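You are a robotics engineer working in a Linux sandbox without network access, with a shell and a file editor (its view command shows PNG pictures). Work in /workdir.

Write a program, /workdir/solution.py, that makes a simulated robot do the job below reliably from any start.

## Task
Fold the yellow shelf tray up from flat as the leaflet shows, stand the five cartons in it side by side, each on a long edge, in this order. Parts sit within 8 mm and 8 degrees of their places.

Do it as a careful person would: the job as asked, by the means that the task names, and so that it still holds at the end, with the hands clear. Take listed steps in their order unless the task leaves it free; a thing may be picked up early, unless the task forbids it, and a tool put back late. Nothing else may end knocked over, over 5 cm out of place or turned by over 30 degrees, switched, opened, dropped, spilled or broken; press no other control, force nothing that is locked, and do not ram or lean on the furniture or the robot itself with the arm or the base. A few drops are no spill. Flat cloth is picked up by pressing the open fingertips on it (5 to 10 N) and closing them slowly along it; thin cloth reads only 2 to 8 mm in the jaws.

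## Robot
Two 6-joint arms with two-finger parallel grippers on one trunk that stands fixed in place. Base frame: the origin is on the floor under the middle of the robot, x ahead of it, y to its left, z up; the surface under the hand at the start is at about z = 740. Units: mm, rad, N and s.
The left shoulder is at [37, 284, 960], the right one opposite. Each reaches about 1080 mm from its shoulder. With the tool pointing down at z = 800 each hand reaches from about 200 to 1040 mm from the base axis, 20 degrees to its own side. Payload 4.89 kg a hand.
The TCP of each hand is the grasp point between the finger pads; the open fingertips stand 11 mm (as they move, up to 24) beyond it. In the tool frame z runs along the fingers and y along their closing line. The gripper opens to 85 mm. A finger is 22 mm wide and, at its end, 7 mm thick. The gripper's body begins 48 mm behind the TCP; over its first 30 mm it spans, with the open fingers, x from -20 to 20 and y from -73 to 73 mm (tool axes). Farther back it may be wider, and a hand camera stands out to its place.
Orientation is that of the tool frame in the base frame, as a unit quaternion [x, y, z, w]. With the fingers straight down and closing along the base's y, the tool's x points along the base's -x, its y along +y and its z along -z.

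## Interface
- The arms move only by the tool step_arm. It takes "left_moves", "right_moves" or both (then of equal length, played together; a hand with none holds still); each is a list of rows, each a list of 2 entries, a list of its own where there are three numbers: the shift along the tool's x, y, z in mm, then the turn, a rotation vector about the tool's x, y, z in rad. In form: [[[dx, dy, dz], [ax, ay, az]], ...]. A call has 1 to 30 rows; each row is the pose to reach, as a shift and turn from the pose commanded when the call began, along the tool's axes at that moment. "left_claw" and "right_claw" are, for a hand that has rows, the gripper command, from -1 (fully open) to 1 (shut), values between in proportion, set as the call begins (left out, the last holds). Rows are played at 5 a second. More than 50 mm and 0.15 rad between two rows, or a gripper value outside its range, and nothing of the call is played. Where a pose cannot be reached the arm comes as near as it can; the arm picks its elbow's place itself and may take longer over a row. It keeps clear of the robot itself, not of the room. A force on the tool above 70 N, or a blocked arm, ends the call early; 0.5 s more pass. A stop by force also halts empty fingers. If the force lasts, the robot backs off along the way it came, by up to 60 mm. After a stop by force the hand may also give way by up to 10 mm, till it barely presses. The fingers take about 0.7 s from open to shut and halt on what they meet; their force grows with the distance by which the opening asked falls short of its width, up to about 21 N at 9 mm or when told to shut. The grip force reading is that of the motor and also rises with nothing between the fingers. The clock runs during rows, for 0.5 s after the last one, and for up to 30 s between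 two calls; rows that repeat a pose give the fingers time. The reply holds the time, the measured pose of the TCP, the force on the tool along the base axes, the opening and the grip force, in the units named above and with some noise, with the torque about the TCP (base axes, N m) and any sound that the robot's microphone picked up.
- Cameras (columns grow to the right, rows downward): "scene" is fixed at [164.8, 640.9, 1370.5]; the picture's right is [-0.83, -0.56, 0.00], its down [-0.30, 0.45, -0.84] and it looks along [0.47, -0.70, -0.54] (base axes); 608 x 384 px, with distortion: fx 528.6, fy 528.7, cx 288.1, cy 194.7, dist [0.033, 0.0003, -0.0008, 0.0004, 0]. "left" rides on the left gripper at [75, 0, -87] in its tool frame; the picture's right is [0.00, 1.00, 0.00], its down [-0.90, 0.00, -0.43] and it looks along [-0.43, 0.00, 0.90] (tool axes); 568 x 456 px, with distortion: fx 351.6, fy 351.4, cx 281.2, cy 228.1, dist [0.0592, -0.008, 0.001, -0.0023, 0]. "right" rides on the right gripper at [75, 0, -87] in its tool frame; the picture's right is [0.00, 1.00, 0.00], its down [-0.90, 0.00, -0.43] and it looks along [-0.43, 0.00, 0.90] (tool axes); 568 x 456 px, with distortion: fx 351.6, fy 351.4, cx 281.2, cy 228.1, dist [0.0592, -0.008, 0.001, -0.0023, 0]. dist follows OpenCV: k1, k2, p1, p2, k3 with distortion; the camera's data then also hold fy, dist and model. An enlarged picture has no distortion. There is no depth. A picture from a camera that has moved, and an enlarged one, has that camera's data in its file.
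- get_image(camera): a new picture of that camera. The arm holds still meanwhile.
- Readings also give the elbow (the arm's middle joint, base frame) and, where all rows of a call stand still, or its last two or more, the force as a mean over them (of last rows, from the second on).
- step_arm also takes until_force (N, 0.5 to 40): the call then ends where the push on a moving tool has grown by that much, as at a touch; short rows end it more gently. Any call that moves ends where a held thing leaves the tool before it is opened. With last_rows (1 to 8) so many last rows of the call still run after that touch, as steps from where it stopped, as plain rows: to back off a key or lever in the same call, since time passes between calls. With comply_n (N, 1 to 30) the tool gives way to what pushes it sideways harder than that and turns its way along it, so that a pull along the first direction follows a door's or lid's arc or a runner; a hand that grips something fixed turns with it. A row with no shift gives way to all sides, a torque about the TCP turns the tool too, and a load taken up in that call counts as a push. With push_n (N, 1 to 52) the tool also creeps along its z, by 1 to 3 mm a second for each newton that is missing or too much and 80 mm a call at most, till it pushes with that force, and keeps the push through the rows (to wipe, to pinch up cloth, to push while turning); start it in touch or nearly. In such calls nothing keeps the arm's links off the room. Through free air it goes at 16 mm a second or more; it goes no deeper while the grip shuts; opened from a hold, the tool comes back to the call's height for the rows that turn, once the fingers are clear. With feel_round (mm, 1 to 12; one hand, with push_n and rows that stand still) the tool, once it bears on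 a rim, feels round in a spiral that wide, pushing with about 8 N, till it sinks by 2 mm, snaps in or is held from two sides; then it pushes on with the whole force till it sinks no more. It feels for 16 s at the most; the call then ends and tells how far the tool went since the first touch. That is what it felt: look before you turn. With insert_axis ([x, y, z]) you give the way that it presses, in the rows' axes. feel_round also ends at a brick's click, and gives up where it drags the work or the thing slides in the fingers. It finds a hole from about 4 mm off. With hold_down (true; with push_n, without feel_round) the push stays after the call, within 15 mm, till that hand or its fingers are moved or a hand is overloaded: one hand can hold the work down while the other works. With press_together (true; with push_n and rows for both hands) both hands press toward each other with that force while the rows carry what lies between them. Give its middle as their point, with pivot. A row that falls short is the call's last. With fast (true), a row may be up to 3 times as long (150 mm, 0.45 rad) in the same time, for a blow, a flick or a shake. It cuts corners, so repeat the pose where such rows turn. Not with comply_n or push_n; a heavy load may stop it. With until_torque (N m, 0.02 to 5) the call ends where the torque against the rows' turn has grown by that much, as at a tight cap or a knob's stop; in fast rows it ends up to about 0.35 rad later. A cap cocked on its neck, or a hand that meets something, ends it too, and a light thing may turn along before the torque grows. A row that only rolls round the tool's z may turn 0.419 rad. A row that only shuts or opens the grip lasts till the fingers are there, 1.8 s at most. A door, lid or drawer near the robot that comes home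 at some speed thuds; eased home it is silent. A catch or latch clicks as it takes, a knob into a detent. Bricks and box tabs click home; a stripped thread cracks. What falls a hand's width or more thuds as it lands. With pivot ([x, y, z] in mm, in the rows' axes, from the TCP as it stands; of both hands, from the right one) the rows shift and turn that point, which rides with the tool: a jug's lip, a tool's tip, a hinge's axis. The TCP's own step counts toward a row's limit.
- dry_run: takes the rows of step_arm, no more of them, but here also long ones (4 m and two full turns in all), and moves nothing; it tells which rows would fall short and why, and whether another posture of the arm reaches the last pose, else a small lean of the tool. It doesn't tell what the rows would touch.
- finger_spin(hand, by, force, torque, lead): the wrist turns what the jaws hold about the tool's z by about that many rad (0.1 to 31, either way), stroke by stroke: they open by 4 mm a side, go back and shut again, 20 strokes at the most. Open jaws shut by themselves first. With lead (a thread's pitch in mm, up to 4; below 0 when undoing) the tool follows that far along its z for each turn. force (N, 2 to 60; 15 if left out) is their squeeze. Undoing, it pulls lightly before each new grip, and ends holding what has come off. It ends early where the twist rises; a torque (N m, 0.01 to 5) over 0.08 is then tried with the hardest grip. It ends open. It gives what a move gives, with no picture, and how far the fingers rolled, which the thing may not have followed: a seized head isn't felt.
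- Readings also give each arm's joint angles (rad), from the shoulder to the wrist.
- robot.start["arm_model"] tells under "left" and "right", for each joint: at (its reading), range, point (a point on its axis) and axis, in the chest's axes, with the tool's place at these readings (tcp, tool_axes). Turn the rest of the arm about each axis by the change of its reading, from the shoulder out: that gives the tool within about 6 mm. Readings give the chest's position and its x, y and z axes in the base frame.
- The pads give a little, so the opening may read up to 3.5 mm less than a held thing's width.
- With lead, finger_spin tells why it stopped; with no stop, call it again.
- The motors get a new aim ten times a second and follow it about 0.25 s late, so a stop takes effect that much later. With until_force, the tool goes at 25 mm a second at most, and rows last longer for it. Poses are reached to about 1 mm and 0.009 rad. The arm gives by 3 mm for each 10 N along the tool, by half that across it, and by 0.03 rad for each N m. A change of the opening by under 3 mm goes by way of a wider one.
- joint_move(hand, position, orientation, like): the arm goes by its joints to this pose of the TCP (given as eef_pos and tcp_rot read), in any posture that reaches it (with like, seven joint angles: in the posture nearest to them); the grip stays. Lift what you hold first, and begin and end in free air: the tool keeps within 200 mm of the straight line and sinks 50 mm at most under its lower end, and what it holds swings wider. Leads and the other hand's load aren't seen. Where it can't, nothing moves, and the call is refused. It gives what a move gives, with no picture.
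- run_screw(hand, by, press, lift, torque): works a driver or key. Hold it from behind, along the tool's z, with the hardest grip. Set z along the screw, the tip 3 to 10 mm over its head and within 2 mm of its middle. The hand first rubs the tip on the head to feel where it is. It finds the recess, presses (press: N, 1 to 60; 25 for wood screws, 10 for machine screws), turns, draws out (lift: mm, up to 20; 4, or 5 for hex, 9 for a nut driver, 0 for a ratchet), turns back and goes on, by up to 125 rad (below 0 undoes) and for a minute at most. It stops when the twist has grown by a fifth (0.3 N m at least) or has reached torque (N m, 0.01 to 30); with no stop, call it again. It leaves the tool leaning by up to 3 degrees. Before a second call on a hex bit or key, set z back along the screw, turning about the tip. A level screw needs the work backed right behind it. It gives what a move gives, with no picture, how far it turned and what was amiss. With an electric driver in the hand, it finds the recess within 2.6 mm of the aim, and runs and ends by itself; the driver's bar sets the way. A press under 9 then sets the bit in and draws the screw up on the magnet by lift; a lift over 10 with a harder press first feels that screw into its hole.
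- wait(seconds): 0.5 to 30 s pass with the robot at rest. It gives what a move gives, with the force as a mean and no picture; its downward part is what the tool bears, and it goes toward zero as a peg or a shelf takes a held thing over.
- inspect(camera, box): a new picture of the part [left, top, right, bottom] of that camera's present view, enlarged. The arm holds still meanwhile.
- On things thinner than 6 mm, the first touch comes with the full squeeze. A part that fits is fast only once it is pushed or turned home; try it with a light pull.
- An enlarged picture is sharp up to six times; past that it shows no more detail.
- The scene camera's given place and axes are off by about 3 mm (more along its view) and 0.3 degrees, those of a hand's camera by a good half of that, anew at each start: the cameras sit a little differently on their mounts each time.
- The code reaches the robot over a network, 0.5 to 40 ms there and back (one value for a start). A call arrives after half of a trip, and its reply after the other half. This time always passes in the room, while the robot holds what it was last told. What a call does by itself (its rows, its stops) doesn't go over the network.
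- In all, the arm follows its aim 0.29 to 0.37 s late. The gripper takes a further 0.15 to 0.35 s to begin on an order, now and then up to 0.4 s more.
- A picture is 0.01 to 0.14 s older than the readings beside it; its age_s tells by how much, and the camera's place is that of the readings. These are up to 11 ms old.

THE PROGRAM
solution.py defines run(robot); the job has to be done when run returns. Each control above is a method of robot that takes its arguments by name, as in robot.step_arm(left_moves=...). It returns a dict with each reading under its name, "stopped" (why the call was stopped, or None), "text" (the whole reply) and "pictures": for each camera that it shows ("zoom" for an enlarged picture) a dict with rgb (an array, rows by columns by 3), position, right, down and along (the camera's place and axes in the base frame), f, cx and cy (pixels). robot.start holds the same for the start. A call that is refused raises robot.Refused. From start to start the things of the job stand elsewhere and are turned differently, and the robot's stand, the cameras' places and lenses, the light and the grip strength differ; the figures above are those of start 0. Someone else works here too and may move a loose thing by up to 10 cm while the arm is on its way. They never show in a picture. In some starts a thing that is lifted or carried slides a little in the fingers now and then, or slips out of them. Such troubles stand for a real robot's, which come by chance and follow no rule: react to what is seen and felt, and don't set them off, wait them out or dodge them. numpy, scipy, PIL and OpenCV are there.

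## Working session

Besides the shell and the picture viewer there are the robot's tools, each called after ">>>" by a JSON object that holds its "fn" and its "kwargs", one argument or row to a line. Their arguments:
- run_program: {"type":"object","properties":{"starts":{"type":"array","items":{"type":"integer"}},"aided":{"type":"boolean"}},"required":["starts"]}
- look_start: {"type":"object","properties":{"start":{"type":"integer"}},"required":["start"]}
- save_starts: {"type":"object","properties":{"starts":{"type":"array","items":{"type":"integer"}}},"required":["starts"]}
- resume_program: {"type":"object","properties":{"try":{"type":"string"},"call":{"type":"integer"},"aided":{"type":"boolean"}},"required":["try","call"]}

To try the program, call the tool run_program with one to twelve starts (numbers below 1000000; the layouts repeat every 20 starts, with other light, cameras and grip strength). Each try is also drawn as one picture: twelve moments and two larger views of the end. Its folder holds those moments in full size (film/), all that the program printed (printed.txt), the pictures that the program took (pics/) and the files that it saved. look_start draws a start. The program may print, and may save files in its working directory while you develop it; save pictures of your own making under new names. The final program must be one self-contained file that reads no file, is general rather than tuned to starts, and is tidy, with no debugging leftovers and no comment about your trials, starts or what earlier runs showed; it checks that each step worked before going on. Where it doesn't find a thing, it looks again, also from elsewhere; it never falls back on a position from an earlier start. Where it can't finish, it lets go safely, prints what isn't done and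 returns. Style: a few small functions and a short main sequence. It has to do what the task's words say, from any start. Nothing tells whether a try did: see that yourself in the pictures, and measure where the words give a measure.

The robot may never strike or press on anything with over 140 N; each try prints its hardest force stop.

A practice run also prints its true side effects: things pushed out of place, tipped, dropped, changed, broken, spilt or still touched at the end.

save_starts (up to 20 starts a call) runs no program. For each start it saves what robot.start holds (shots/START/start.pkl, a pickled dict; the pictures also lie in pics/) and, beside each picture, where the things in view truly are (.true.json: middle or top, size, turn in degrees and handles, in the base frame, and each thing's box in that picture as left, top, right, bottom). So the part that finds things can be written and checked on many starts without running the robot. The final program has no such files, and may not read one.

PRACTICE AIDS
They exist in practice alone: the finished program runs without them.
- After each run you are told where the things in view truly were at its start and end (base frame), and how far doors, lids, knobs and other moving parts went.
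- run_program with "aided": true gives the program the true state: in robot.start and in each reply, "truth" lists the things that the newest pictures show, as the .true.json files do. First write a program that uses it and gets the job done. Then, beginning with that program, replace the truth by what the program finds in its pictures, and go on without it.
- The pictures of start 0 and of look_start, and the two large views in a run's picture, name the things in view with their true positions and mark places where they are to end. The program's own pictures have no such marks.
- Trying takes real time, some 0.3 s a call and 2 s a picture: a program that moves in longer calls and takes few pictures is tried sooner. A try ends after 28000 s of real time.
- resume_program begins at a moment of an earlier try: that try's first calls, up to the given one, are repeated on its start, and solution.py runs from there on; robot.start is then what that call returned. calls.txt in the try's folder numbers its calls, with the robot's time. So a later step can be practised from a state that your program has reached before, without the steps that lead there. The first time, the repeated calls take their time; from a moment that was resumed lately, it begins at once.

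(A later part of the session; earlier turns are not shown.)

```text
truly, at the start (base frame, mm): yellow shelf tray middle [568.0, -68.0, 741.0], turned 63.0 degrees; sealed battery carton middle [579.0, 384.0, 800.0], turned 23.0 degrees; sealed battery carton middle [601.0, 333.0, 800.0], turned 23.0 degrees; sealed battery carton middle [623.0, 281.0, 800.0], turned 23.0 degrees; sealed battery carton middle [621.0, -357.0, 800.0], turned -32.0 degrees; sealed battery carton middle [591.0, -404.0, 800.0], turned -32.0 degrees; carton comb middle [601.0, 333.0, 755.0], turned -67.0 degrees; yellow shelf tray right back ear middle [556.0, 83.0, 741.0], turned to 0.0 degrees (shut 90.0, open 0.0); yellow shelf tray right inner wall middle [655.0, 101.0, 741.0], turned to -0.0 degrees (shut 90.0, open 0.0); yellow shelf tray right wall top middle [642.0, 77.0, 741.0], turned to -0.0 degrees (shut 90.0, open 0.0); yellow shelf tray right outer wall middle [629.0, 51.0, 741.0], turned to 0.0 degrees (shut 90.0, open 0.0); yellow shelf tray left front ear middle [580.0, -219.0, 741.0], turned to -0.0 degrees (shut 90.0, open 0.0); yellow shelf tray right front ear middle [698.0, 11.0, 741.0], turned to 0.0 degrees (shut 90.0, open 0.0); yellow shelf tray left wall top middle [495.0, -213.0, 741.0], turned to -0.0 degrees (shut 90.0, open 0.0); yellow shelf tray left outer wall middle [508.0, -187.0, 741.0], turned to 0.0 degrees (shut 90.0, open 0.0); yellow shelf tray left inner wall middle [482.0, -237.0, 741.0], turned to -0.0 degrees (shut 90.0, open 0.0)
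truly, at the end (base frame, mm): sealed battery carton middle [597.0, 19.0, 796.0], turned -91.0 degrees; sealed battery carton middle [618.0, 19.0, 796.0], turned -91.0 degrees; sealed battery carton middle [638.0, 19.0, 796.0], turned -91.0 degrees; sealed battery carton middle [577.0, 20.0, 796.0], turned -91.0 degrees; sealed battery carton middle [553.0, 21.0, 796.0], turned -91.0 degrees; carton comb middle [606.0, -380.0, 755.0], turned -122.0 degrees; carton comb middle [601.0, 333.0, 755.0], turned -67.0 degrees; yellow shelf tray right wall top middle [597.0, 125.0, 793.0], turned to 88.0 degrees (shut 90.0, open 0.0); yellow shelf tray right outer wall middle [597.0, 127.0, 767.0], turned to 89.5 degrees (shut 90.0, open 0.0); yellow shelf tray right inner wall middle [597.0, 122.0, 768.0], turned to 91.2 degrees (shut 90.0, open 0.0); yellow plug middle [576.0, -652.0, 746.0], turned 179.0 degrees
truly, parts that move: yellow shelf tray right back ear turns from 90 (shut) to 0 (open) degrees: 0 at the start, -52.5 to 151.9 on the way, 89.5 at the end; yellow shelf tray right inner wall turns from 90 (shut) to 0 (open) degrees: -0 at the start, -0 to 104.6 on the way, 91.2 at the end; yellow shelf tray right wall top turns from 90 (shut) to 0 (open) degrees: -0 at the start, -0 to 103.4 on the way, 88 at the end; yellow shelf tray right outer wall turns from 90 (shut) to 0 (open) degrees: 0 at the start, -0.1 to 90.9 on the way, 89.5 at the end; yellow shelf tray left front ear turns from 90 (shut) to 0 (open) degrees: -0 at the start, -53.4 to 155.6 on the way, 89.5 at the end; yellow shelf tray right front ear turns from 90 (shut) to 0 (open) degrees: 0 at the start, -53.4 to 156.8 on the way, 89.5 at the end; yellow shelf tray left wall top turns from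 90 (shut) to 0 (open) degrees: -0 at the start, -0 to 103.5 on the way, 87.9 at the end; yellow shelf tray left outer wall turns from 90 (shut) to 0 (open) degrees: 0 at the start, 0 to 91 on the way, 89.5 at the end
The tray is folded and holds the five cartons.

start 74: the program ran to its end; ended at 1029 s after 493 calls; force stops 0; side effects: none; picture: runs/061_start74/film.png
truly, at the start (base frame, mm): yellow shelf tray middle [674.0, -12.0, 741.0], turned -133.0 degrees; sealed battery carton middle [611.0, 400.0, 800.0], turned 24.0 degrees; sealed battery carton middle [634.0, 349.0, 800.0], turned 24.0 degrees; sealed battery carton middle [657.0, 297.0, 800.0], turned 24.0 degrees; sealed battery carton middle [642.0, -295.0, 800.0], turned -1.0 degrees; sealed battery carton middle [642.0, -351.0, 800.0], turned -1.0 degrees; carton comb middle [642.0, -323.0, 755.0], turned -91.0 degrees; carton comb middle [634.0, 349.0, 755.0], turned -66.0 degrees; yellow shelf tray right back ear middle [644.0, -161.0, 741.0], turned to 0.0 degrees (shut 90.0, open 0.0); yellow shelf tray right inner wall middle [545.0, -152.0, 741.0], turned to -0.0 degrees (shut 90.0, open 0.0); yellow shelf tray right wall top middle [564.0, -131.0, 741.0], turned to -0.0 degrees (shut 90.0, open 0.0); yellow shelf tray right outer wall middle [583.0, -110.0, 741.0], turned to 0.0 degrees (shut 90.0, open 0.0); yellow shelf tray left front ear middle [704.0, 136.0, 741.0], turned to -0.0 degrees (shut 90.0, open 0.0); yellow shelf tray back wall middle [734.0, -68.0, 741.0], turned to -0.0 degrees (shut 90.0, open 0.0); yellow shelf tray left inner wall middle [804.0, 127.0, 741.0], turned to -0.0 degrees (shut 90.0, open 0.0); yellow shelf tray left wall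 top middle [785.0, 106.0, 741.0], turned to -0.0 degrees (shut 90.0, open 0.0)
truly, at the end (base frame, mm): sealed battery carton middle [731.0, 50.0, 796.0], turned -92.0 degrees; sealed battery carton middle [752.0, 49.0, 796.0], turned -92.0 degrees; sealed battery carton middle [772.0, 49.0, 796.0], turned -92.0 degrees; sealed battery carton middle [710.0, 53.0, 796.0], turned -92.0 degrees; sealed battery carton middle [689.0, 53.0, 796.0], turned -93.0 degrees; carton comb middle [642.0, -323.0, 755.0], turned -91.0 degrees; carton comb middle [634.0, 349.0, 755.0], turned -66.0 degrees; yellow shelf tray left wall top middle [733.0, 156.0, 793.0], turned to 87.6 degrees (shut 90.0, open 0.0)
truly, parts that move: yellow shelf tray right back ear turns from 90 (shut) to 0 (open) degrees: 0 at the start, -40.8 to 149.8 on the way, 89.5 at the end; yellow shelf tray right inner wall turns from 90 (shut) to 0 (open) degrees: -0 at the start, -0 to 100 on the way, 92.5 at the end; yellow shelf tray right wall top turns from 90 (shut) to 0 (open) degrees: -0 at the start, -0 to 102.9 on the way, 87.6 at the end; yellow shelf tray right outer wall turns from 90 (shut) to 0 (open) degrees: 0 at the start, -0.1 to 90.9 on the way, 89.5 at the end; yellow shelf tray left front ear turns from 90 (shut) to 0 (open) degrees: -0 at the start, -38.2 to 155.9 on the way, 89.5 at the end; yellow shelf tray back wall turns from 90 (shut) to 0 (open) degrees: -0 at the start, -0 to 152.8 on the way, 90.1 at the end; yellow shelf tray left inner wall turns from 90 (shut) to 0 (open) degrees: -0 at the start, -0 to 106.4 on the way, 91.6 at the end; yellow shelf tray left wall top turns from 90 (shut) to 0 (open) degrees: -0 at the start, -0.1 to 102.3 on the way, 87.6 at the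 end
The tray is folded and holds the five cartons.

start 75: the program ran to its end; ended at 943 s after 470 calls; force stops 0; side effects: none; picture: runs/061_start75/film.png
truly, at the start (base frame, mm): yellow shelf tray middle [569.0, -9.0, 741.0], turned -68.0 degrees; sealed battery carton middle [575.0, 358.0, 800.0], turned -22.0 degrees; sealed battery carton middle [554.0, 306.0, 800.0], turned -22.0 degrees; sealed battery carton middle [534.0, 253.0, 800.0], turned -22.0 degrees; sealed battery carton middle [603.0, -290.0, 800.0], turned 39.0 degrees; sealed battery carton middle [639.0, -334.0, 800.0], turned 39.0 degrees; carton comb middle [621.0, -312.0, 755.0], turned -51.0 degrees; yellow shelf tray right inner wall middle [639.0, -185.0, 741.0], turned to -0.0 degrees (shut 90.0, open 0.0); yellow shelf tray right wall top middle [629.0, -160.0, 741.0], turned to -0.0 degrees (shut 90.0, open 0.0); yellow shelf tray right outer wall middle [618.0, -133.0, 741.0], turned to 0.0 degrees (shut 90.0, open 0.0); yellow shelf tray right front ear middle [543.0, -158.0, 741.0], turned to 0.0 degrees (shut 90.0, open 0.0); yellow shelf tray right back ear middle [690.0, -100.0, 741.0], turned to 0.0 degrees (shut 90.0, open 0.0); carton comb middle [554.0, 306.0, 755.0], turned -112.0 degrees; yellow shelf tray left inner wall middle [498.0, 168.0, 741.0], turned to -0.0 degrees (shut 90.0, open 0.0); yellow shelf tray left wall top middle [509.0, 142.0, 741.0], turned to -0.0 degrees (shut 90.0, open 0.0); yellow shelf tray left outer wall middle [519.0, 116.0, 741.0], turned to 0.0 degrees (shut 90.0, open 0.0)
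truly, at the end (base frame, mm): sealed battery carton middle [534.0, -88.0, 796.0], turned -89.0 degrees; sealed battery carton middle [555.0, -88.0, 796.0], turned -89.0 degrees; sealed battery carton middle [575.0, -88.0, 796.0], turned -89.0 degrees; sealed battery carton middle [514.0, -89.0, 796.0], turned -89.0 degrees; sealed battery carton middle [492.0, -90.0, 796.0], turned -89.0 degrees; yellow shelf tray right wall top middle [535.0, -196.0, 793.0], turned to 88.5 degrees (shut 90.0, open 0.0); carton comb middle [621.0, -312.0, 755.0], turned -51.0 degrees; carton comb middle [554.0, 306.0, 755.0], turned -112.0 degrees; yellow shelf tray right outer wall middle [535.0, -198.0, 767.0], turned to 89.5 degrees (shut 90.0, open 0.0); yellow shelf tray back wall middle [587.0, -89.0, 767.0], turned to 90.8 degrees (shut 90.0, open 0.0)
truly, parts that move: yellow shelf tray right inner wall turns from 90 (shut) to 0 (open) degrees: -0 at the start, -0 to 104.7 on the way, 90.7 at the end; yellow shelf tray right wall top turns from 90 (shut) to 0 (open) degrees: -0 at the start, -0 to 103.3 on the way, 88.5 at the end; yellow shelf tray right outer wall turns from 90 (shut) to 0 (open) degrees: 0 at the start, 0 to 90.9 on the way, 89.5 at the end; yellow shelf tray right front ear turns from 90 (shut) to 0 (open) degrees: 0 at the start, -39.4 to 153.1 on the way, 89.5 at the end; yellow shelf tray right back ear turns from 90 (shut) to 0 (open) degrees: 0 at the start, -55.7 to 153.5 on the way, 89.5 at the end; yellow shelf tray left inner wall turns from 90 (shut) to 0 (open) degrees: -0 at the start, -0 to 105.3 on the way, 92.7 at the end; yellow shelf tray left wall top turns from 90 (shut) to 0 (open) degrees: -0 at the start, -0 to 103.4 on the way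, 87.5 at the end; yellow shelf tray left outer wall turns from 90 (shut) to 0 (open) degrees: 0 at the start, -0.1 to 91 on the way, 89.5 at the end
The tray is folded and holds the five cartons.

start 76: the program ran to its end; ended at 933 s after 461 calls; force stops 0; side effects: none; picture: runs/061_start76/film.png
truly, at the start (base frame, mm): yellow shelf tray middle [572.0, 64.0, 741.0], turned 64.0 degrees; sealed battery carton middle [658.0, 436.0, 800.0], turned 1.0 degrees; sealed battery carton middle [659.0, 380.0, 800.0], turned 1.0 degrees; sealed battery carton middle [661.0, 324.0, 800.0], turned 1.0 degrees; sealed battery carton middle [513.0, -209.0, 800.0], turned 17.0 degrees; sealed battery carton middle [530.0, -263.0, 800.0], turned 17.0 degrees; carton comb middle [521.0, -236.0, 755.0], turned -73.0 degrees; yellow shelf tray left front ear middle [587.0, -87.0, 741.0], turned to -0.0 degrees (shut 90.0, open 0.0); carton comb middle [659.0, 380.0, 755.0], turned -89.0 degrees; yellow shelf tray left inner wall middle [488.0, -106.0, 741.0], turned to -0.0 degrees (shut 90.0, open 0.0); yellow shelf tray right back ear middle [558.0, 216.0, 741.0], turned to 0.0 degrees (shut 90.0, open 0.0); yellow shelf tray left wall top middle [501.0, -81.0, 741.0], turned to -0.0 degrees (shut 90.0, open 0.0); yellow shelf tray left outer wall middle [513.0, -56.0, 741.0], turned to 0.0 degrees (shut 90.0, open 0.0); yellow shelf tray right inner wall middle [656.0, 235.0, 741.0], turned to -0.0 degrees (shut 90.0, open 0.0); yellow shelf tray right wall top middle [644.0, 210.0, 741.0], turned to -0.0 degrees (shut 90.0, open 0.0); yellow shelf tray right outer wall middle [631.0, 185.0, 741.0], turned to 0.0 degrees (shut 90.0,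 open 0.0)
truly, at the end (base frame, mm): yellow shelf tray middle [520.0, 14.0, 741.0], turned 91.0 degrees; sealed battery carton middle [522.0, 15.0, 796.0], turned -89.0 degrees; sealed battery carton middle [542.0, 14.0, 796.0], turned -89.0 degrees; sealed battery carton middle [563.0, 15.0, 796.0], turned -89.0 degrees; sealed battery carton middle [501.0, 13.0, 796.0], turned -89.0 degrees; sealed battery carton middle [480.0, 14.0, 796.0], turned -89.0 degrees; carton comb middle [521.0, -236.0, 755.0], turned -73.0 degrees; yellow shelf tray left wall top middle [521.0, -92.0, 793.0], turned to 87.8 degrees (shut 90.0, open 0.0); carton comb middle [659.0, 380.0, 755.0], turned -89.0 degrees; yellow shelf tray left outer wall middle [521.0, -94.0, 767.0], turned to 89.5 degrees (shut 90.0, open 0.0); yellow shelf tray left inner wall middle [521.0, -89.0, 768.0], turned to 91.4 degrees (shut 90.0, open 0.0)
truly, parts that move: yellow shelf tray left front ear turns from 90 (shut) to 0 (open) degrees: -0 at the start, -49.4 to 153.2 on the way, 89.5 at the end; yellow shelf tray left inner wall turns from 90 (shut) to 0 (open) degrees: -0 at the start, -0 to 103.3 on the way, 91.4 at the end; yellow shelf tray right back ear turns from 90 (shut) to 0 (open) degrees: 0 at the start, -50.4 to 155.4 on the way, 89.5 at the end; yellow shelf tray left wall top turns from 90 (shut) to 0 (open) degrees: -0 at the start, -0 to 103.2 on the way, 87.8 at the end; yellow shelf tray left outer wall turns from 90 (shut) to 0 (open) degrees: 0 at the start, 0 to 90.9 on the way, 89.5 at the end; yellow shelf tray right inner wall turns from 90 (shut) to 0 (open) degrees: -0 at the start, -0 to 107.8 on the way, 92.1 at the end; yellow shelf tray right wall top turns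 from 90 (shut) to 0 (open) degrees: -0 at the start, -0 to 103 on the way, 88.1 at the end; yellow shelf tray right outer wall turns from 90 (shut) to 0 (open) degrees: 0 at the start, -0.1 to 91 on the way, 89.5 at the end
The tray is folded and holds the five cartons.

start 77: the program ran to its end; ended at 1258 s after 711 calls; force stops 0; side effects: none; picture: runs/061_start77/film.png
truly, at the start (base frame, mm): yellow shelf tray middle [561.0, -139.0, 741.0], turned 57.0 degrees; sealed battery carton middle [552.0, 326.0, 800.0], turned 17.0 degrees; sealed battery carton middle [568.0, 273.0, 800.0], turned 17.0 degrees; sealed battery carton middle [584.0, 219.0, 800.0], turned 17.0 degrees; sealed battery carton middle [613.0, -361.0, 800.0], turned 25.0 degrees; sealed battery carton middle [636.0, -412.0, 800.0], turned 25.0 degrees; carton comb middle [568.0, 273.0, 755.0], turned -73.0 degrees; carton comb middle [624.0, -386.0, 755.0], turned -65.0 degrees; yellow shelf tray right inner wall middle [664.0, 21.0, 741.0], turned to -0.0 degrees (shut 90.0, open 0.0); yellow shelf tray right back ear middle [564.0, 13.0, 741.0], turned to 0.0 degrees (shut 90.0, open 0.0); yellow shelf tray right wall top middle [649.0, -2.0, 741.0], turned to -0.0 degrees (shut 90.0, open 0.0); yellow shelf tray left front ear middle [558.0, -291.0, 741.0], turned to -0.0 degrees (shut 90.0, open 0.0); yellow shelf tray right outer wall middle [633.0, -26.0, 741.0], turned to 0.0 degrees (shut 90.0, open 0.0); yellow shelf tray front wall middle [629.0, -183.0, 741.0], turned to -0.0 degrees (shut 90.0, open 0.0); yellow shelf tray left outer wall middle [488.0, -251.0, 741.0], turned to 0.0 degrees (shut 90.0, open 0.0); yellow shelf tray left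 wall top middle [473.0, -275.0, 741.0], turned to -0.0 degrees (shut 90.0, open 0.0)
truly, at the end (base frame, mm): yellow shelf tray middle [477.0, -149.0, 741.0], turned 91.0 degrees; sealed battery carton middle [478.0, -147.0, 796.0], turned -89.0 degrees; sealed battery carton middle [499.0, -146.0, 796.0], turned -89.0 degrees; sealed battery carton middle [519.0, -146.0, 796.0], turned -89.0 degrees; sealed battery carton middle [456.0, -146.0, 796.0], turned -89.0 degrees; sealed battery carton middle [588.0, -376.0, 780.0], turned 21.0 degrees; carton comb middle [624.0, -386.0, 755.0], turned -65.0 degrees; carton comb middle [568.0, 273.0, 755.0], turned -73.0 degrees; yellow shelf tray left wall top middle [478.0, -254.0, 793.0], turned to 88.1 degrees (shut 90.0, open 0.0); yellow shelf tray left outer wall middle [478.0, -257.0, 767.0], turned to 89.5 degrees (shut 90.0, open 0.0); yellow shelf tray front wall middle [532.0, -148.0, 767.0], turned to 90.8 degrees (shut 90.0, open 0.0)
truly, parts that move: yellow shelf tray right inner wall turns from 90 (shut) to 0 (open) degrees: -0 at the start, -0 to 105.8 on the way, 92.4 at the end; yellow shelf tray right back ear turns from 90 (shut) to 0 (open) degrees: 0 at the start, -27.7 to 158 on the way, 89.5 at the end; yellow shelf tray right wall top turns from 90 (shut) to 0 (open) degrees: -0 at the start, -0 to 103.5 on the way, 87.9 at the end; yellow shelf tray left front ear turns from 90 (shut) to 0 (open) degrees: -0 at the start, -57.2 to 150.8 on the way, 89.5 at the end; yellow shelf tray right outer wall turns from 90 (shut) to 0 (open) degrees: 0 at the start, 0 to 90.9 on the way, 89.5 at the end; yellow shelf tray front wall turns from 90 (shut) to 0 (open) degrees: -0 at the start,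 -0 to 156.8 on the way, 90.8 at the end; yellow shelf tray left outer wall turns from 90 (shut) to 0 (open) degrees: 0 at the start, 0 to 91 on the way, 89.5 at the end; yellow shelf tray left wall top turns from 90 (shut) to 0 (open) degrees: -0 at the start, -0 to 104 on the way, 88.1 at the end
Trouble: the carton slipped out of the right hand.
Trouble: no carton stands in a comb.
Trouble: no carton stands in a comb.
Trouble: no carton stands in a comb.
Trouble: no carton stands in a comb.
Trouble: no carton stands in a comb.
Not done: carton 5.

start 78: the program ran to its end; ended at 938 s after 461 calls; force stops 0; side effects: none; picture: runs/061_start78/film.png
truly, at the start (base frame, mm): yellow shelf tray middle [532.0, -80.0, 741.0], turned -98.0 degrees; sealed battery carton middle [542.0, 323.0, 800.0], turned 25.0 degrees; sealed battery carton middle [565.0, 272.0, 800.0], turned 25.0 degrees; sealed battery carton middle [589.0, 221.0, 800.0], turned 25.0 degrees; sealed battery carton middle [558.0, -383.0, 800.0], turned 11.0 degrees; sealed battery carton middle [568.0, -438.0, 800.0], turned 11.0 degrees; leaflet middle [836.0, 48.0, 873.0], turned -85.0 degrees; yellow shelf tray left inner wall middle [560.0, 108.0, 741.0], turned to -0.0 degrees (shut 90.0, open 0.0); carton comb middle [563.0, -410.0, 755.0], turned -79.0 degrees; yellow shelf tray left wall top middle [556.0, 80.0, 741.0], turned to -0.0 degrees (shut 90.0, open 0.0); yellow shelf tray left back ear middle [630.0, 36.0, 741.0], turned to 0.0 degrees (shut 90.0, open 0.0); carton comb middle [565.0, 272.0, 755.0], turned -65.0 degrees; yellow shelf tray left outer wall middle [552.0, 52.0, 741.0], turned to 0.0 degrees (shut 90.0, open 0.0); yellow shelf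 tray right inner wall middle [504.0, -269.0, 741.0], turned to -0.0 degrees (shut 90.0, open 0.0); yellow shelf tray left front ear middle [472.0, 59.0, 741.0], turned to -0.0 degrees (shut 90.0, open 0.0); yellow shelf tray right wall top middle [508.0, -241.0, 741.0], turned to -0.0 degrees (shut 90.0, open 0.0)
truly, at the end (base frame, mm): sealed battery carton middle [571.0, -149.0, 796.0], turned -91.0 degrees; sealed battery carton middle [591.0, -150.0, 796.0], turned -91.0 degrees; sealed battery carton middle [612.0, -150.0, 796.0], turned -91.0 degrees; sealed battery carton middle [550.0, -149.0, 796.0], turned -91.0 degrees; sealed battery carton middle [530.0, -147.0, 796.0], turned -91.0 degrees; carton comb middle [563.0, -410.0, 755.0], turned -79.0 degrees; carton comb middle [565.0, 272.0, 755.0], turned -65.0 degrees; yellow shelf tray right wall top middle [567.0, -255.0, 793.0], turned to 88.1 degrees (shut 90.0, open 0.0); yellow shelf tray right outer wall middle [567.0, -257.0, 767.0], turned to 89.5 degrees (shut 90.0, open 0.0)
truly, parts that move: yellow shelf tray left inner wall turns from 90 (shut) to 0 (open) degrees: -0 at the start, -0 to 95.8 on the way, 92 at the end; yellow shelf tray left wall top turns from 90 (shut) to 0 (open) degrees: -0 at the start, -0 to 103.4 on the way, 88.2 at the end; yellow shelf tray left back ear turns from 90 (shut) to 0 (open) degrees: 0 at the start, -54.9 to 149.5 on the way, 89.5 at the end; yellow shelf tray left outer wall turns from 90 (shut) to 0 (open) degrees: 0 at the start, 0 to 90.7 on the way, 89.5 at the end; yellow shelf tray right inner wall turns from 90 (shut) to 0 (open) degrees: -0 at the start, -0 to 105.3 on the way, 91 at the end; yellow shelf tray left front ear turns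 from 90 (shut) to 0 (open) degrees: -0 at the start, -31.6 to 160 on the way, 89.5 at the end; yellow shelf tray right wall top turns from 90 (shut) to 0 (open) degrees: -0 at the start, -0 to 103.6 on the way, 88.1 at the end; yellow shelf tray right back ear turns from 90 (shut) to 0 (open) degrees: 0 at the start, -54.9 to 152.8 on the way, 89.5 at the end
The tray is folded and holds the five cartons.
```

```bash
cd /workdir; ls; ls runs | tail -15; wc -l src/*; cat dev/mk.sh
```

```text
dev
pics
runs
shots
solution.py
src
start0
060_start68
060_start69
060_start99
061_start119
061_start70
061_start71
061_start72
061_start73
061_start74
061_start75
061_start76
061_start77
061_start78
061_start80
061_start87
  200 src/a_base.py
  335 src/b_see.py
  111 src/c_plan.py
  184 src/d_fold.py
  130 src/e_load.py
  127 src/f_main.py
 1087 total
#!/bin/sh
cd /workdir
cat src/a_base.py src/b_see.py src/c_plan.py src/d_fold.py src/e_load.py src/f_main.py > dev/prog.py
if [ "$1" = final ]; then cp dev/prog.py solution.py; exit; fi
(cat dev/prog.py; echo; echo 'Rot=Rotation'; echo 'def unit(v): return np.asarray(v,float)/norm(v)'; cat dev/coll.py dev/aid.py "$@") > solution.py
```

```bash
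cd /workdir; cat src/a_base.py src/b_see.py
```

```text
"""Fold the yellow shelf tray and stand the five cartons in it.

Lengths are in mm and angles in degrees; poses are 4 x 4 matrices. In the tray's frame u runs
along the tray to the robot's left, v across it toward the robot and z up from the table.
`end` is +1 for the left end (and the left hand), -1 for the right; `side` is +1 for the near
long wall, -1 for the far one.
"""
import copy
import itertools
import re

import cv2
import numpy as np
from numpy.linalg import inv, norm
from scipy.optimize import minimize
from scipy.spatial.transform import Rotation

TABLE = 740.0
HAND = {1: "left", -1: "right"}
SIGNS = (1, -1)
LONG, THICK, TALL, BAND = 198.0, 21.0, 109.0, 14.0  # a carton, and its orange band
COMB_TOP = 115.0  # height of a carton that stands in its comb
FLOOR, RIM, INSIDE = 1.6, 54.0, 54.2  # the tray's floor, its rim, half its inner width
GRIP_DEPTH = 20.0
LIFT = 45.0  # the tray is carried this high, above the combs
CLEAR = 135.0  # fingertips at this height pass over everything on the table
MATCH = 0.06  # the least fit of a carton to a picture that counts


class Trouble(Exception):
    """A step did not go as it should."""


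# ---------------------------------------------------------------- geometry

def shift(x=0.0, y=0.0, z=0.0):
    pose = np.eye(4)
    pose[:3, 3] = x, y, z
    return pose


def turn(axis, angle):
    pose, (i, j) = np.eye(4), {"x": (1, 2), "y": (2, 0), "z": (0, 1)}[axis]
    pose[i, i] = pose[j, j] = cos(angle)
    pose[j, i], pose[i, j] = sin(angle), -sin(angle)
    return pose


def sin(angle):
    return np.sin(np.radians(angle))


def cos(angle):
    return np.cos(np.radians(angle))


def on_table(x, y, yaw):
    return shift(x, y, TABLE) @ turn("z", yaw)


def heading(pose):
    return np.degrees(np.arctan2(pose[1, 0], pose[0, 0])) % 360


def apply(pose, points):
    return np.asarray(points, float) @ pose[:3, :3].T + pose[:3, 3]


def finger_reach(jaws):
    """How far the fingertips stand beyond the TCP at this opening."""
    return np.sqrt(57.5 ** 2 - (jaws / 2 - 5.7) ** 2) - 33.2


def tips(u, v, z, facing=90, jaws=0, lean=0):
    """Tool pose with the fingertips' middle at (u, v, z) and the camera out toward `facing`."""
    return (shift(u, v, z) @ turn("y", lean) @ turn("z", facing) @ turn("x", 180)
            @ shift(z=-finger_reach(jaws)))


def toward(end):
    return 90 - 90 * end


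def row(origin, pose):
    step = inv(origin) @ pose
    return [step[:3, 3], Rotation.from_matrix(step[:3, :3]).as_rotvec()]


def subdivide(pose, waypoints, step):
    poses = []
    for goal in waypoints:
        slide, spin = row(pose, goal)
        count = int(max(norm(slide) / step, norm(spin) / 0.13)) + 1
        for part in np.arange(1, count + 1) / count:
            between = shift(*slide * part)
            between[:3, :3] = Rotation.from_rotvec(spin * part).as_matrix()
            poses.append(pose @ between)
        pose = goal
    return poses


# ---------------------------------------------------------------- the arms

class Arms:
    """Absolute moves on top of the robot's relative rows."""

    def __init__(self, robot):
        self.robot, self.reply, self.clicks = robot, robot.start, 0
        self.aim = {end: self.measured(end) for end in SIGNS}
        self.home = {end: on_table(620, 340 * end, 180) for end in SIGNS}
        self.holding, self.carton = {end: None for end in SIGNS}, None

    def call(self, control, **arguments):
        try:
            reply = getattr(self.robot, control)(**arguments)
        except self.robot.Refused as refusal:
            raise Trouble(f"the robot refused a call ({refusal})") from None
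        self.reply = {**self.reply, **reply}
        self.clicks += reply["text"].count("click")

    def measured(self, end):
        pose = shift(*self.reply[HAND[end] + "_eef_pos"])
        pose[:3, :3] = Rotation.from_quat(self.reply[HAND[end] + "_tcp_rot"]).as_matrix()
        return pose

    def opening(self, end):
        return self.reply[HAND[end] + "_grip_width"]

    def move(self, end, waypoints, jaws=None, step=40, slack=15, **options):
        """Go through the waypoints; False if the touch asked for by until_force came first."""
        if jaws is not None:
            options[HAND[end] + "_claw"], self.holding[end] = 1 - jaws / 42.5, None
        poses = subdivide(self.aim[end], waypoints, step)
        while poses:
            part = poses[:30]
            options[HAND[end] + "_moves"] = [[r.tolist() for r in row(self.aim[end], pose)] for pose in part]
            self.call("step_arm", **options)
            stop = self.reply["stopped"] or ""
            short = norm(self.measured(end)[:3, 3] - part[-1][:3, 3])
            self.aim[end] = self.measured(end) if stop or short > 15 or "push_n" in options else part[-1]
            if self.holding[end] and ("left the tool" in stop or self.opening(end) < 0.5):
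                thing, self.holding[end] = self.holding[end], None
                raise Trouble(f"the {thing} slipped out of the {HAND[end]} hand")
            if "as was asked" in stop:
                return False
            if "left the tool" in stop:
                played = re.search(r"row (\d+)", stop)
                poses = subdivide(self.aim[end], poses[int(played[1]) - 1 if played else len(part):], step)
            elif stop or (short > slack and "push_n" not in options):
                raise Trouble(f"a move of the {HAND[end]} hand ended early ({stop or 'it fell short'})")
            else:
                poses = poses[30:]
        return True

    def stay(self, end, rows=4, **options):
        return self.move(end, [self.aim[end]] * rows, **options)

    def nudge(self, end, offset, **options):
        return self.move(end, [shift(*offset) @ self.aim[end]], **options)

    def grip(self, end, least, most, thing):
        self.stay(end, jaws=0)
        if not least < self.opening(end) < most:
            raise Trouble(f"the {HAND[end]} hand missed the {thing}")
        self.holding[end] = thing

    def back_off(self, end, offset=(0, 0, 50)):
        """Leave a pressing contact, after which only the measured pose is known."""
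        self.move(end, [shift(*offset) @ self.aim[end]] * 2, step=25, slack=40)
        self.aim[end] = self.measured(end)

    def travel(self, end, goal, jaws=None, slack=15):
        """Rise, cross over (never spinning the camera past the far side) and come down to goal."""
        level = TABLE + CLEAR + finger_reach(0) + (TALL - GRIP_DEPTH) * bool(self.holding[end])
        start, over = (shift(z=max(0, level - pose[2, 3])) @ pose for pose in (self.aim[end], goal))
        if start[2, 3] > self.aim[end][2, 3] + 1:
            self.move(end, [start], slack=40)
        path = [over, goal]
        if abs(heading(start) - heading(over)) > 150:
            middle = (start[:3, 3] + over[:3, 3]) / 2
            path.insert(0, shift(*middle) @ turn("z", (heading(start) + heading(over)) / 2) @ turn("x", 180))
        self.move(end, path, jaws, slack=slack)

    def view(self, end):
        """Take a picture once the hand has come to rest; the next move starts from there."""
        self.call("wait", seconds=0.6)
        self.call("get_image", camera=HAND[end])
        self.aim[end] = self.measured(end)
        return View(self.reply["pictures"][HAND[end]], self.aim[end], self.opening(end))

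    def hover(self, end, place, height, facing=0):
        """Hold the hand where its camera has a place in full view, clear of the fingers."""
        goal = place @ tips(22 * cos(facing), 22 * sin(facing), height, facing, 85)
        slide, spin = row(self.aim[end], goal)
        if norm(slide) > 4 or norm(spin) > 0.03:
            self.travel(end, goal, None if self.holding[end] else 85, slack=150)

    def park(self, end):
        """Wait above this hand's cartons."""
        self.hover(end, self.home[end], 370)


# ---------------------------------------------------------------- seeing

class View:
    """A hand camera's picture, undistorted, doubled in size and sorted into colours."""

    def __init__(self, picture, tool, jaws):
        lens = np.array([[picture["f"], 0, picture["cx"]], [0, picture.get("fy", picture["f"]), picture["cy"]], [0, 0, 1]])
        large = np.array([[2, 0, 0.5], [0, 2, 0.5], [0, 0, 1]]) @ lens
        size = 2 * picture["rgb"].shape[1], 2 * picture["rgb"].shape[0]
        maps = cv2.initUndistortRectifyMap(lens, np.array(picture.get("dist", [0.0] * 5)), None, large, size, cv2.CV_32F)
        rgb = cv2.remap(np.float32(picture["rgb"]), *maps, cv2.INTER_LINEAR, borderMode=cv2.BORDER_REPLICATE)
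        self.rgb, self.tool, self.eye = cv2.GaussianBlur(rgb, (0, 0), 1.2), tool, np.array(picture["position"])
        self.matrix = large @ np.array([picture["right"], picture["down"], picture["along"]])
        tip = self.project(apply(tool, [(14, s * max(jaws / 2 - 4, 0), finger_reach(jaws)) for s in SIGNS]))
        self.free = cv2.remap(np.ones(picture["rgb"].shape[:2], np.uint8), *maps, cv2.INTER_NEAREST)
        self.free[[0, -1]] = self.free[:, [0, -1]] = 0
        self.free[int(tip[0, 1]):, :int(tip[1, 0]) + 1] = self.free[int(tip[0, 1]):, int(tip[0, 0]):] = 0
        warmth = lambda rgb: (rgb[..., 0] - rgb[..., 2]) / (rgb[..., 0] + rgb[..., 2] + 0.25)
        plain = self.rgb[(warmth(self.rgb) < 0.2) & (self.free > 0)]
        self.rgb /= np.percentile(plain, 60, axis=0).astype(np.float32)  # the table becomes (1, 1, 1)
        self.warm = np.clip((warmth(self.rgb) - 0.12) / 0.3, 0, 1)
        self.dark, black = (np.clip((limit - self.rgb[..., 1]) / 0.2, 0, 1) * (1 - self.warm) for limit in (0.75, 0.6))
        self.layers = np.dstack([self.warm, self.dark, self.rgb[..., 0], self.free]) * self.free[..., None]
        self.for_tray, self.for_carton = 2 * self.warm + 0.7 * self.dark - 1, 2 * (self.warm + black) - 1

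    def project(self, points):
        rays = (points - self.eye) @ self.matrix.T
        return np.clip(rays[..., :2] / np.maximum(rays[..., 2:], 1), -8000, 8000)

    def draw(self, pose, faces):
        mask = np.zeros(self.free.shape, np.uint8)
        for face in faces:
            cv2.fillPoly(mask, [np.int32(self.project(apply(pose, face)) * 16 + 0.5)], 1, shift=4)
        return mask

    def sample(self, image, points):
        return cv2.remap(image, self.project(points).astype(np.float32), None, cv2.INTER_LINEAR,
                         borderMode=cv2.BORDER_REPLICATE)


def climb(score, start, scales, sizes=(8, 4, 2, 1, 0.5, 0.25)):
    """Pattern search for the values that score highest."""
    best = np.array(start, float)
    record, steps = score(best), [sign * step for step in np.diag(scales) if step.any() for sign in SIGNS]
    for size in sizes:
        before = None
        while before != record:
            before = record
            for step in steps:
                value = score(best + size * step)
                if value > record:
                    best, record = best + size * step, value
    return best


def plan_grid(height, cell=2.5):
    x, y = np.meshgrid(np.arange(200, 1100, cell), np.arange(-700, 700, cell), indexing="ij")
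    return np.dstack([x, y, np.full_like(x, TABLE + height)])


def patches(mask, grid, least):
    """The places (x, y) in each large patch of a mask on the grid, the largest first."""
    mask = cv2.morphologyEx(np.uint8(mask), cv2.MORPH_CLOSE, np.ones((3, 3)))
    _, labels, stats, _ = cv2.connectedComponentsWithStats(cv2.morphologyEx(mask, cv2.MORPH_OPEN, np.ones((5, 5))))
    cell = grid[1, 0, 0] - grid[0, 0, 0]
    return [grid[labels == i][:, :2] for i in np.argsort(-stats[:, 4]) if i and stats[i, 4] * cell ** 2 > least]


class Tray:
    """Where the tray is and how far each of its panels is bent."""

    def __init__(self):
        self.place = None
        self.walls = {side: 0.0 for side in SIGNS}
        self.ears = {(end, side): 0.0 for end in SIGNS for side in SIGNS}
        self.ends = {end: [0.0, 0.0] for end in SIGNS}  # the outer wall, and the inner one against it
        self.tabs = {end: 0 for end in SIGNS}  # how many have clicked home
        self.walls_to_do = list(SIGNS)
        self.loose_walls, self.loose_ends = set(), set()  # bent, but not yet locked
        self.bends = {}  # how far each wall and ear has been bent
        self.cartons = 0
        self.offset = {end: 0 for end in SIGNS}  # how far along u each hand has to aim to clear the rim

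    @property
    def pose(self):
        return on_table(*self.place)

    def slot(self, number):
        """The pose of the carton with this number, counted from the far wall."""
        return self.pose @ shift(0, (THICK + 0.2) * (number + 0.5) - INSIDE, FLOOR + TALL)

    def wall_points(self, side, points, angle):
        """Points (u, distance from the crease, distance inward) of a long wall in the tray's frame."""
        return apply(shift(0, 55, 0.8) @ turn("x", angle), points) * (1, side, 1)

    def ear_points(self, end, side, outline, angle):
        points = [((105.4 + out * cos(angle)) * end, up, out * sin(angle)) for out, up in outline]
        return self.wall_points(side, points, self.walls[side])

    def faces(self):
        faces = [[(107.7 * end, 55 * side, FLOOR) for end, side in ((1, 1), (1, -1), (-1, -1), (-1, 1))]]
        for side, angle in self.walls.items():
            faces.append(self.wall_points(side, [(106, 0, 0), (106, 51.5, 0), (-106, 51.5, 0), (-106, 0, 0)], angle))
        for (end, side), angle in self.ears.items():
            outline = [(0, 2), (47.1, 2), (51.1, 6), (51.1, 34), (26.6, 48.3), (0, 50.3)]
            faces.append(self.ear_points(end, side, outline, angle))
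        for end, (outer, inner) in self.ends.items():
            u, z = 107.7, 0.8
            for length, angle, root, tip in ((52, outer, 55.7, 55.7), (4.9, outer + inner / 2, 55.7, 55.7),
                                             (50, outer + inner, 52.5, 49.7)):
                u2, z2 = u + length * cos(angle), z + length * sin(angle)
                faces.append([(u * end, root, z), (u2 * end, tip, z2), (u2 * end, -tip, z2), (u * end, -root, z)])
                u, z = u2, z2
        return faces

    def outline(self):
        """Points (u, v, z, 0) along the edges of all panels."""
        points = np.vstack([np.linspace(a, b, int(norm(np.subtract(a, b)) / 25) + 1, endpoint=False)
                            for face in self.faces()[1:] for a, b in zip(face, np.roll(face, 1, axis=0))])
        return np.c_[points, np.zeros(len(points))]


def box_faces(margin=0):
    """A carton's top and sides; its frame is in the middle of its top, with x toward the band."""
    ring = [(a * (LONG / 2 + margin), b * (THICK / 2 + margin)) for a, b in ((-1, -1), (-1, 1), (1, 1), (1, -1))]
    sides = [[(*a, 0), (*b, 0), (*b, -TALL), (*a, -TALL)] for a, b in zip(ring, ring[1:] + ring[:1])]
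    return [[(*corner, 0) for corner in ring]] + sides


def silhouettes(view, tray):
    """The pixels that the tray and the cartons in it should cover."""
    stack = view.draw(np.eye(4), [apply(tray.slot(number), face) for number in range(tray.cartons) for face in box_faces()])
    return view.draw(tray.pose, tray.faces()) & ~stack & view.free, stack & view.free


def cover(view, tray):
    """How well the tray, as it is thought to be, explains the picture."""
    return sum(cv2.mean(evidence, mask)[0] * cv2.countNonZero(mask)
               for evidence, mask in zip((view.for_tray, view.for_carton), silhouettes(view, tray)))


def misfit(view, tray):
    """The share of the tray's expected picture in which the table shows instead."""
    mask = cv2.erode(np.bitwise_or(*silhouettes(view, tray)), np.ones((7, 7)))
    table = cv2.morphologyEx(1 - view.warm - view.dark, cv2.MORPH_OPEN, np.ones((9, 9)))
    return cv2.mean(table, mask)[0] if cv2.countNonZero(mask) > 5000 else 1.0


def fit_tray(view, tray, walls=(), ends=()):
    """Fit the tray's place together with the angles of these walls; either may have changed most."""
    def score(values):
        tray.place, wall_angles, end_angles = np.split(values, (3, 3 + len(walls)))
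        tray.walls.update(zip(walls, np.clip(wall_angles, 0, 100)))
        tray.ends.update(zip(ends, np.clip(end_angles.reshape(-1, 2), 0, (90, 180))))
        return cover(view, tray)

    values = np.concatenate([tray.place, [tray.walls[side] for side in walls], *[tray.ends[end] for end in ends]])
    scales, of_place = np.array([1, 1, 0.4] + [3] * (len(values) - 3)), np.arange(len(values)) < 3
    starts = [climb(score, values, scales * of_place, (16, 8, 4, 2))]
    if ends:
        shapes = itertools.product(range(0, 91, 15), range(0, 181, 30))
        starts.append(max((np.r_[values[:-2], shape] for shape in shapes), key=score))
    elif walls:
        starts.append(climb(score, values, scales * ~of_place, (16, 8, 4, 2)))
    score(max((climb(score, start, scales, (4, 2, 1, 0.5, 0.25)) for start in starts), key=score))


def fit_rims(view, tray):
    """Measure the near wall and the ears by their dashed cut edges; an ear that sticks out, by its outline."""
    red = view.rgb[..., 0]
    lines = view.free * (1 - red / (cv2.morphologyEx(red, cv2.MORPH_CLOSE, np.ones((9, 9))) + 0.01))

    def by_edge(angles, edge):
        darkness = view.sample(lines, apply(tray.pose, [edge(angle) for angle in angles]))
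        dashes = np.sqrt(np.abs(darkness[:, 3:] - darkness[:, :-3]))
        return angles[np.argmax(dashes.mean(axis=1) ** 2 * darkness.mean(axis=1) ** 0.5)]

    def outline(ear, angle):
        tray.ears[ear] = angle
        return cover(view, tray)

    for side in (side for side in tray.loose_walls if tray.walls[side] > 60):
        rim = [(u, 51.5, 0) for u in range(-95, 96)]
        if side == 1:
            tray.walls[side] = by_edge(np.arange(60, 105, 0.5), lambda angle: tray.wall_points(side, rim, angle))
        rim = [(out, np.interp(out, (0, 26.6, 51.1), (50.3, 48.3, 34))) for out in range(5, 50)]
        for ear in ((end, side) for end in SIGNS if end not in tray.loose_ends and not tray.tabs[end]):
            best, angle = max((outline(ear, angle), angle) for angle in range(-60, 31, 3))
            if best < outline(ear, 90) + 300:
                angle = by_edge(np.arange(-10, 106), lambda angle: tray.ear_points(*ear, rim, angle))
            tray.ears[ear] = angle


def find_leaflet(views):
    """The leaflet's foot, as the line x = a + b y behind which nothing may go."""
    grid = plan_grid(0)
    white = np.max([view.sample(view.free * view.rgb.min(axis=2), grid) for view in views], axis=0) > 1.2
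    found = patches(white & (grid[..., 0] > 550), grid, 6000)
    if not found:
        return None
    x, y = np.vstack(found).T
    lines = [(np.percentile(x - slope * y, 0.2), slope) for slope in np.arange(-0.4, 0.4, 0.01)]
    return max(lines, key=lambda line: np.sum(np.abs(x - line[1] * y - line[0] - 4) < 6))


def spot_tray(views, leaflet):
    grid = plan_grid(FLOOR)
    warm = np.max([view.sample(view.free * view.warm, grid) for view in views], axis=0) > 0.5
    found = patches(warm & (grid[..., 0] < leaflet[0] + leaflet[1] * grid[..., 1] + 5), grid, 5000)
    if found:
        (x, y), (a, b), angle = cv2.minAreaRect(np.float32(found[0]))
        return np.array([x, y, (angle + 90 * (a < b)) % 180])


def survey(arms, tray):
    """Look over the table from high up, from one place after another till the tray is found."""
    views = []
    for x in (490, 620, 390):
        for end in SIGNS:
            arms.hover(end, on_table(x, 220 * end, 180), 450)
        views = [arms.view(end) for end in SIGNS if not arms.holding[end]] + views
        leaflet = find_leaflet(views)
        tray.place = spot_tray(views, leaflet) if leaflet else None
        if tray.place is not None:
            return leaflet
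    raise Trouble("the tray and its leaflet were not found")


def find_tray(arms, tray):
    """Measure the tray from straight above; where it is not found there, search the table."""
    for _ in range(5):
        end = 1 if tray.place[1] > 0 else -1
        end = -end if arms.holding[end] else end
        arms.park(-end)
        arms.hover(end, tray.pose, 260, facing=90)
        view, expected, shape = arms.view(end), tray.place, (dict(tray.walls), dict(tray.ends))
        fit_tray(view, tray, tray.loose_walls, tray.loose_ends)
        moved = np.any(np.abs(tray.place - expected) > (12, 12, 6))
        if not moved:
            fit_rims(view, tray)
            if misfit(view, tray) < 0.05 + 0.02 * tray.cartons:
                return view
        if not moved or misfit(view, tray) > 0.2:
            tray.walls, tray.ends = shape
            survey(arms, tray)
    raise Trouble("the tray does not look as it should")


def check_tray(view, tray):
    """Make sure that the tray has not been moved since it was measured."""
    seen = copy.copy(tray)
    fit_tray(view, seen)
    gain = (cover(view, seen) - cover(view, tray)) / (cv2.countNonZero(silhouettes(view, tray)[0]) + 50000)
    if gain > 0.12 and np.any(np.abs(seen.place - tray.place) > (10, 10, 5)):
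        raise Trouble("the tray is not where it was")


def carton_match(view, poses, gap):
    """How well the band, the line of print and the edges of a carton's top at each pose fit the picture."""
    def look(xs, ys):
        points = np.array([(x, y, 0, 1) for x in xs for y in ys])
        return np.moveaxis(view.sample(view.layers, (points @ np.swapaxes(poses, 1, 2))[..., :3]), 2, 0)

    def mean_seen(values, *looks):
        seen = np.prod([layers[3] for layers in looks], axis=0) > 0.99
        return np.maximum(np.sum(seen * values, axis=1), 0) / np.maximum(seen.sum(axis=1), 15)

    band, rest = (look([LONG / 2 - BAND + way * gap], np.linspace(-8, 8, 5)) for way in SIGNS)
    match = (band[0] * np.clip(band[2] - rest[2], 0, 1)).mean(axis=1) ** 0.5
    middle, left, right = (look(np.r_[-90:-52:2, -7:78:2], [y]) for y in (0, -7, 7))
    ridge = np.clip(middle[2] / (np.maximum(left[2], right[2]) + 0.01) - 1, -0.3, 0.4)
    match *= mean_seen(ridge, middle, left, right) * mean_seen(left[1] + right[1], left, right)
    for side in SIGNS:
        inner, outer = (look(range(-96, 97, 3), [side * (THICK / 2 - way * gap)]) for way in SIGNS)
        match *= 0.3 + mean_seen(np.abs(inner[2] - outer[2]) ** 0.5, inner, outer)
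    return match


def refine_carton(view, pose, reach, gap):
    """Fit the place of an upright carton within reach of a pose; gives the pose and how well it matches."""
    moved = lambda x, y, yaw: pose @ shift(x, y) @ turn("z", yaw)
    grid = np.array(list(itertools.product(np.linspace(-reach, reach, 15), repeat=3))) * (1, 1, 0.5)
    coarse = carton_match(view, np.array([moved(*values) for values in grid]), 2 * gap)
    values = climb(lambda v: carton_match(view, moved(*v)[None], gap)[0], grid[coarse.argmax()],
                   (gap, gap, gap / 2), (2, 1, 0.5, 0.2))
    return moved(*values), coarse.max()


def stack_stands(view, tray):
    """Whether the top of each carton in the tray shows where it should."""
    for slot in map(tray.slot, range(tray.cartons)):
        top, match = refine_carton(view, slot, 9, 1.2)
        if match < MATCH or abs((inv(slot) @ top)[1, 3]) > 7:
            return False
    return True


def cartons_in(view, home):
    """The poses of the cartons that stand in a comb near home."""
    grid = plan_grid(COMB_TOP)
    near = norm(grid[..., :2] - home[:2, 3], axis=2) < 330
    warm, dark = np.moveaxis(view.sample(view.layers, grid)[..., :2], 2, 0)
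    bands = grid[near & (cv2.erode(warm, np.ones((3, 3))) > 0.5) & (cv2.dilate(dark, np.ones((13, 13))) > 0.5)]
    poses = []
    for yaw in range(126, 236, 2) if len(bands) else ():
        spine = np.outer(np.linspace(-180, -14, 9), (cos(yaw), sin(yaw), 0))
        _, dark, _, seen = view.sample(view.layers, bands[:30000, None] + spine).sum(axis=1).T
        poses += [shift(*band) @ turn("z", yaw) @ shift((BAND - LONG) / 2) for band in bands[:30000][dark > np.maximum(0.7 * seen, 3)]]
    poses, found = np.reshape(poses, (-1, 4, 4)), []
    match = np.concatenate([carton_match(view, poses[i:i + 5000], 2.5) for i in range(0, len(poses), 5000)] + [[]])
    while len(poses) and match.max() > MATCH / 2:
        pose, quality = refine_carton(view, poses[match.argmax()], 6, 1.2)
        if quality > MATCH:
            found.append(pose)
        offsets = apply(inv(poses[match.argmax()]), poses[:, :3, 3])
        apart = (np.abs(offsets[:, 1]) > 38) | (np.abs(offsets[:, 0]) > LONG)
        poses, match = poses[apart], match[apart]
    return found


def find_cartons(arms, tray):
    """The cartons that still stand in each hand's comb, sought from one place after another."""
    found, homes = {end: [] for end in SIGNS}, dict(arms.home)
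    for ahead, aside in ((0, 0), (-110, 0), (-210, 0), (130, 0), (0, 130), (-170, 130), (0, -110)):
        for end in SIGNS:
            centre, part = (arms.home[end], 0.25) if found[end] else (homes[end], 1)
            arms.hover(end, shift(part * ahead, part * aside * end) @ centre, 370)
            seen = [pose for pose in cartons_in(arms.view(end), centre) if norm(pose[:2, 3] - tray.place[:2]) > 100]
            if seen and len(seen) >= len(found[end]):
                found[end], arms.home[end] = seen, on_table(*np.mean(seen, axis=0)[:2, 3], 180)
        if len(found[1]) + len(found[-1]) + tray.cartons >= 5:
            break
    return found
```

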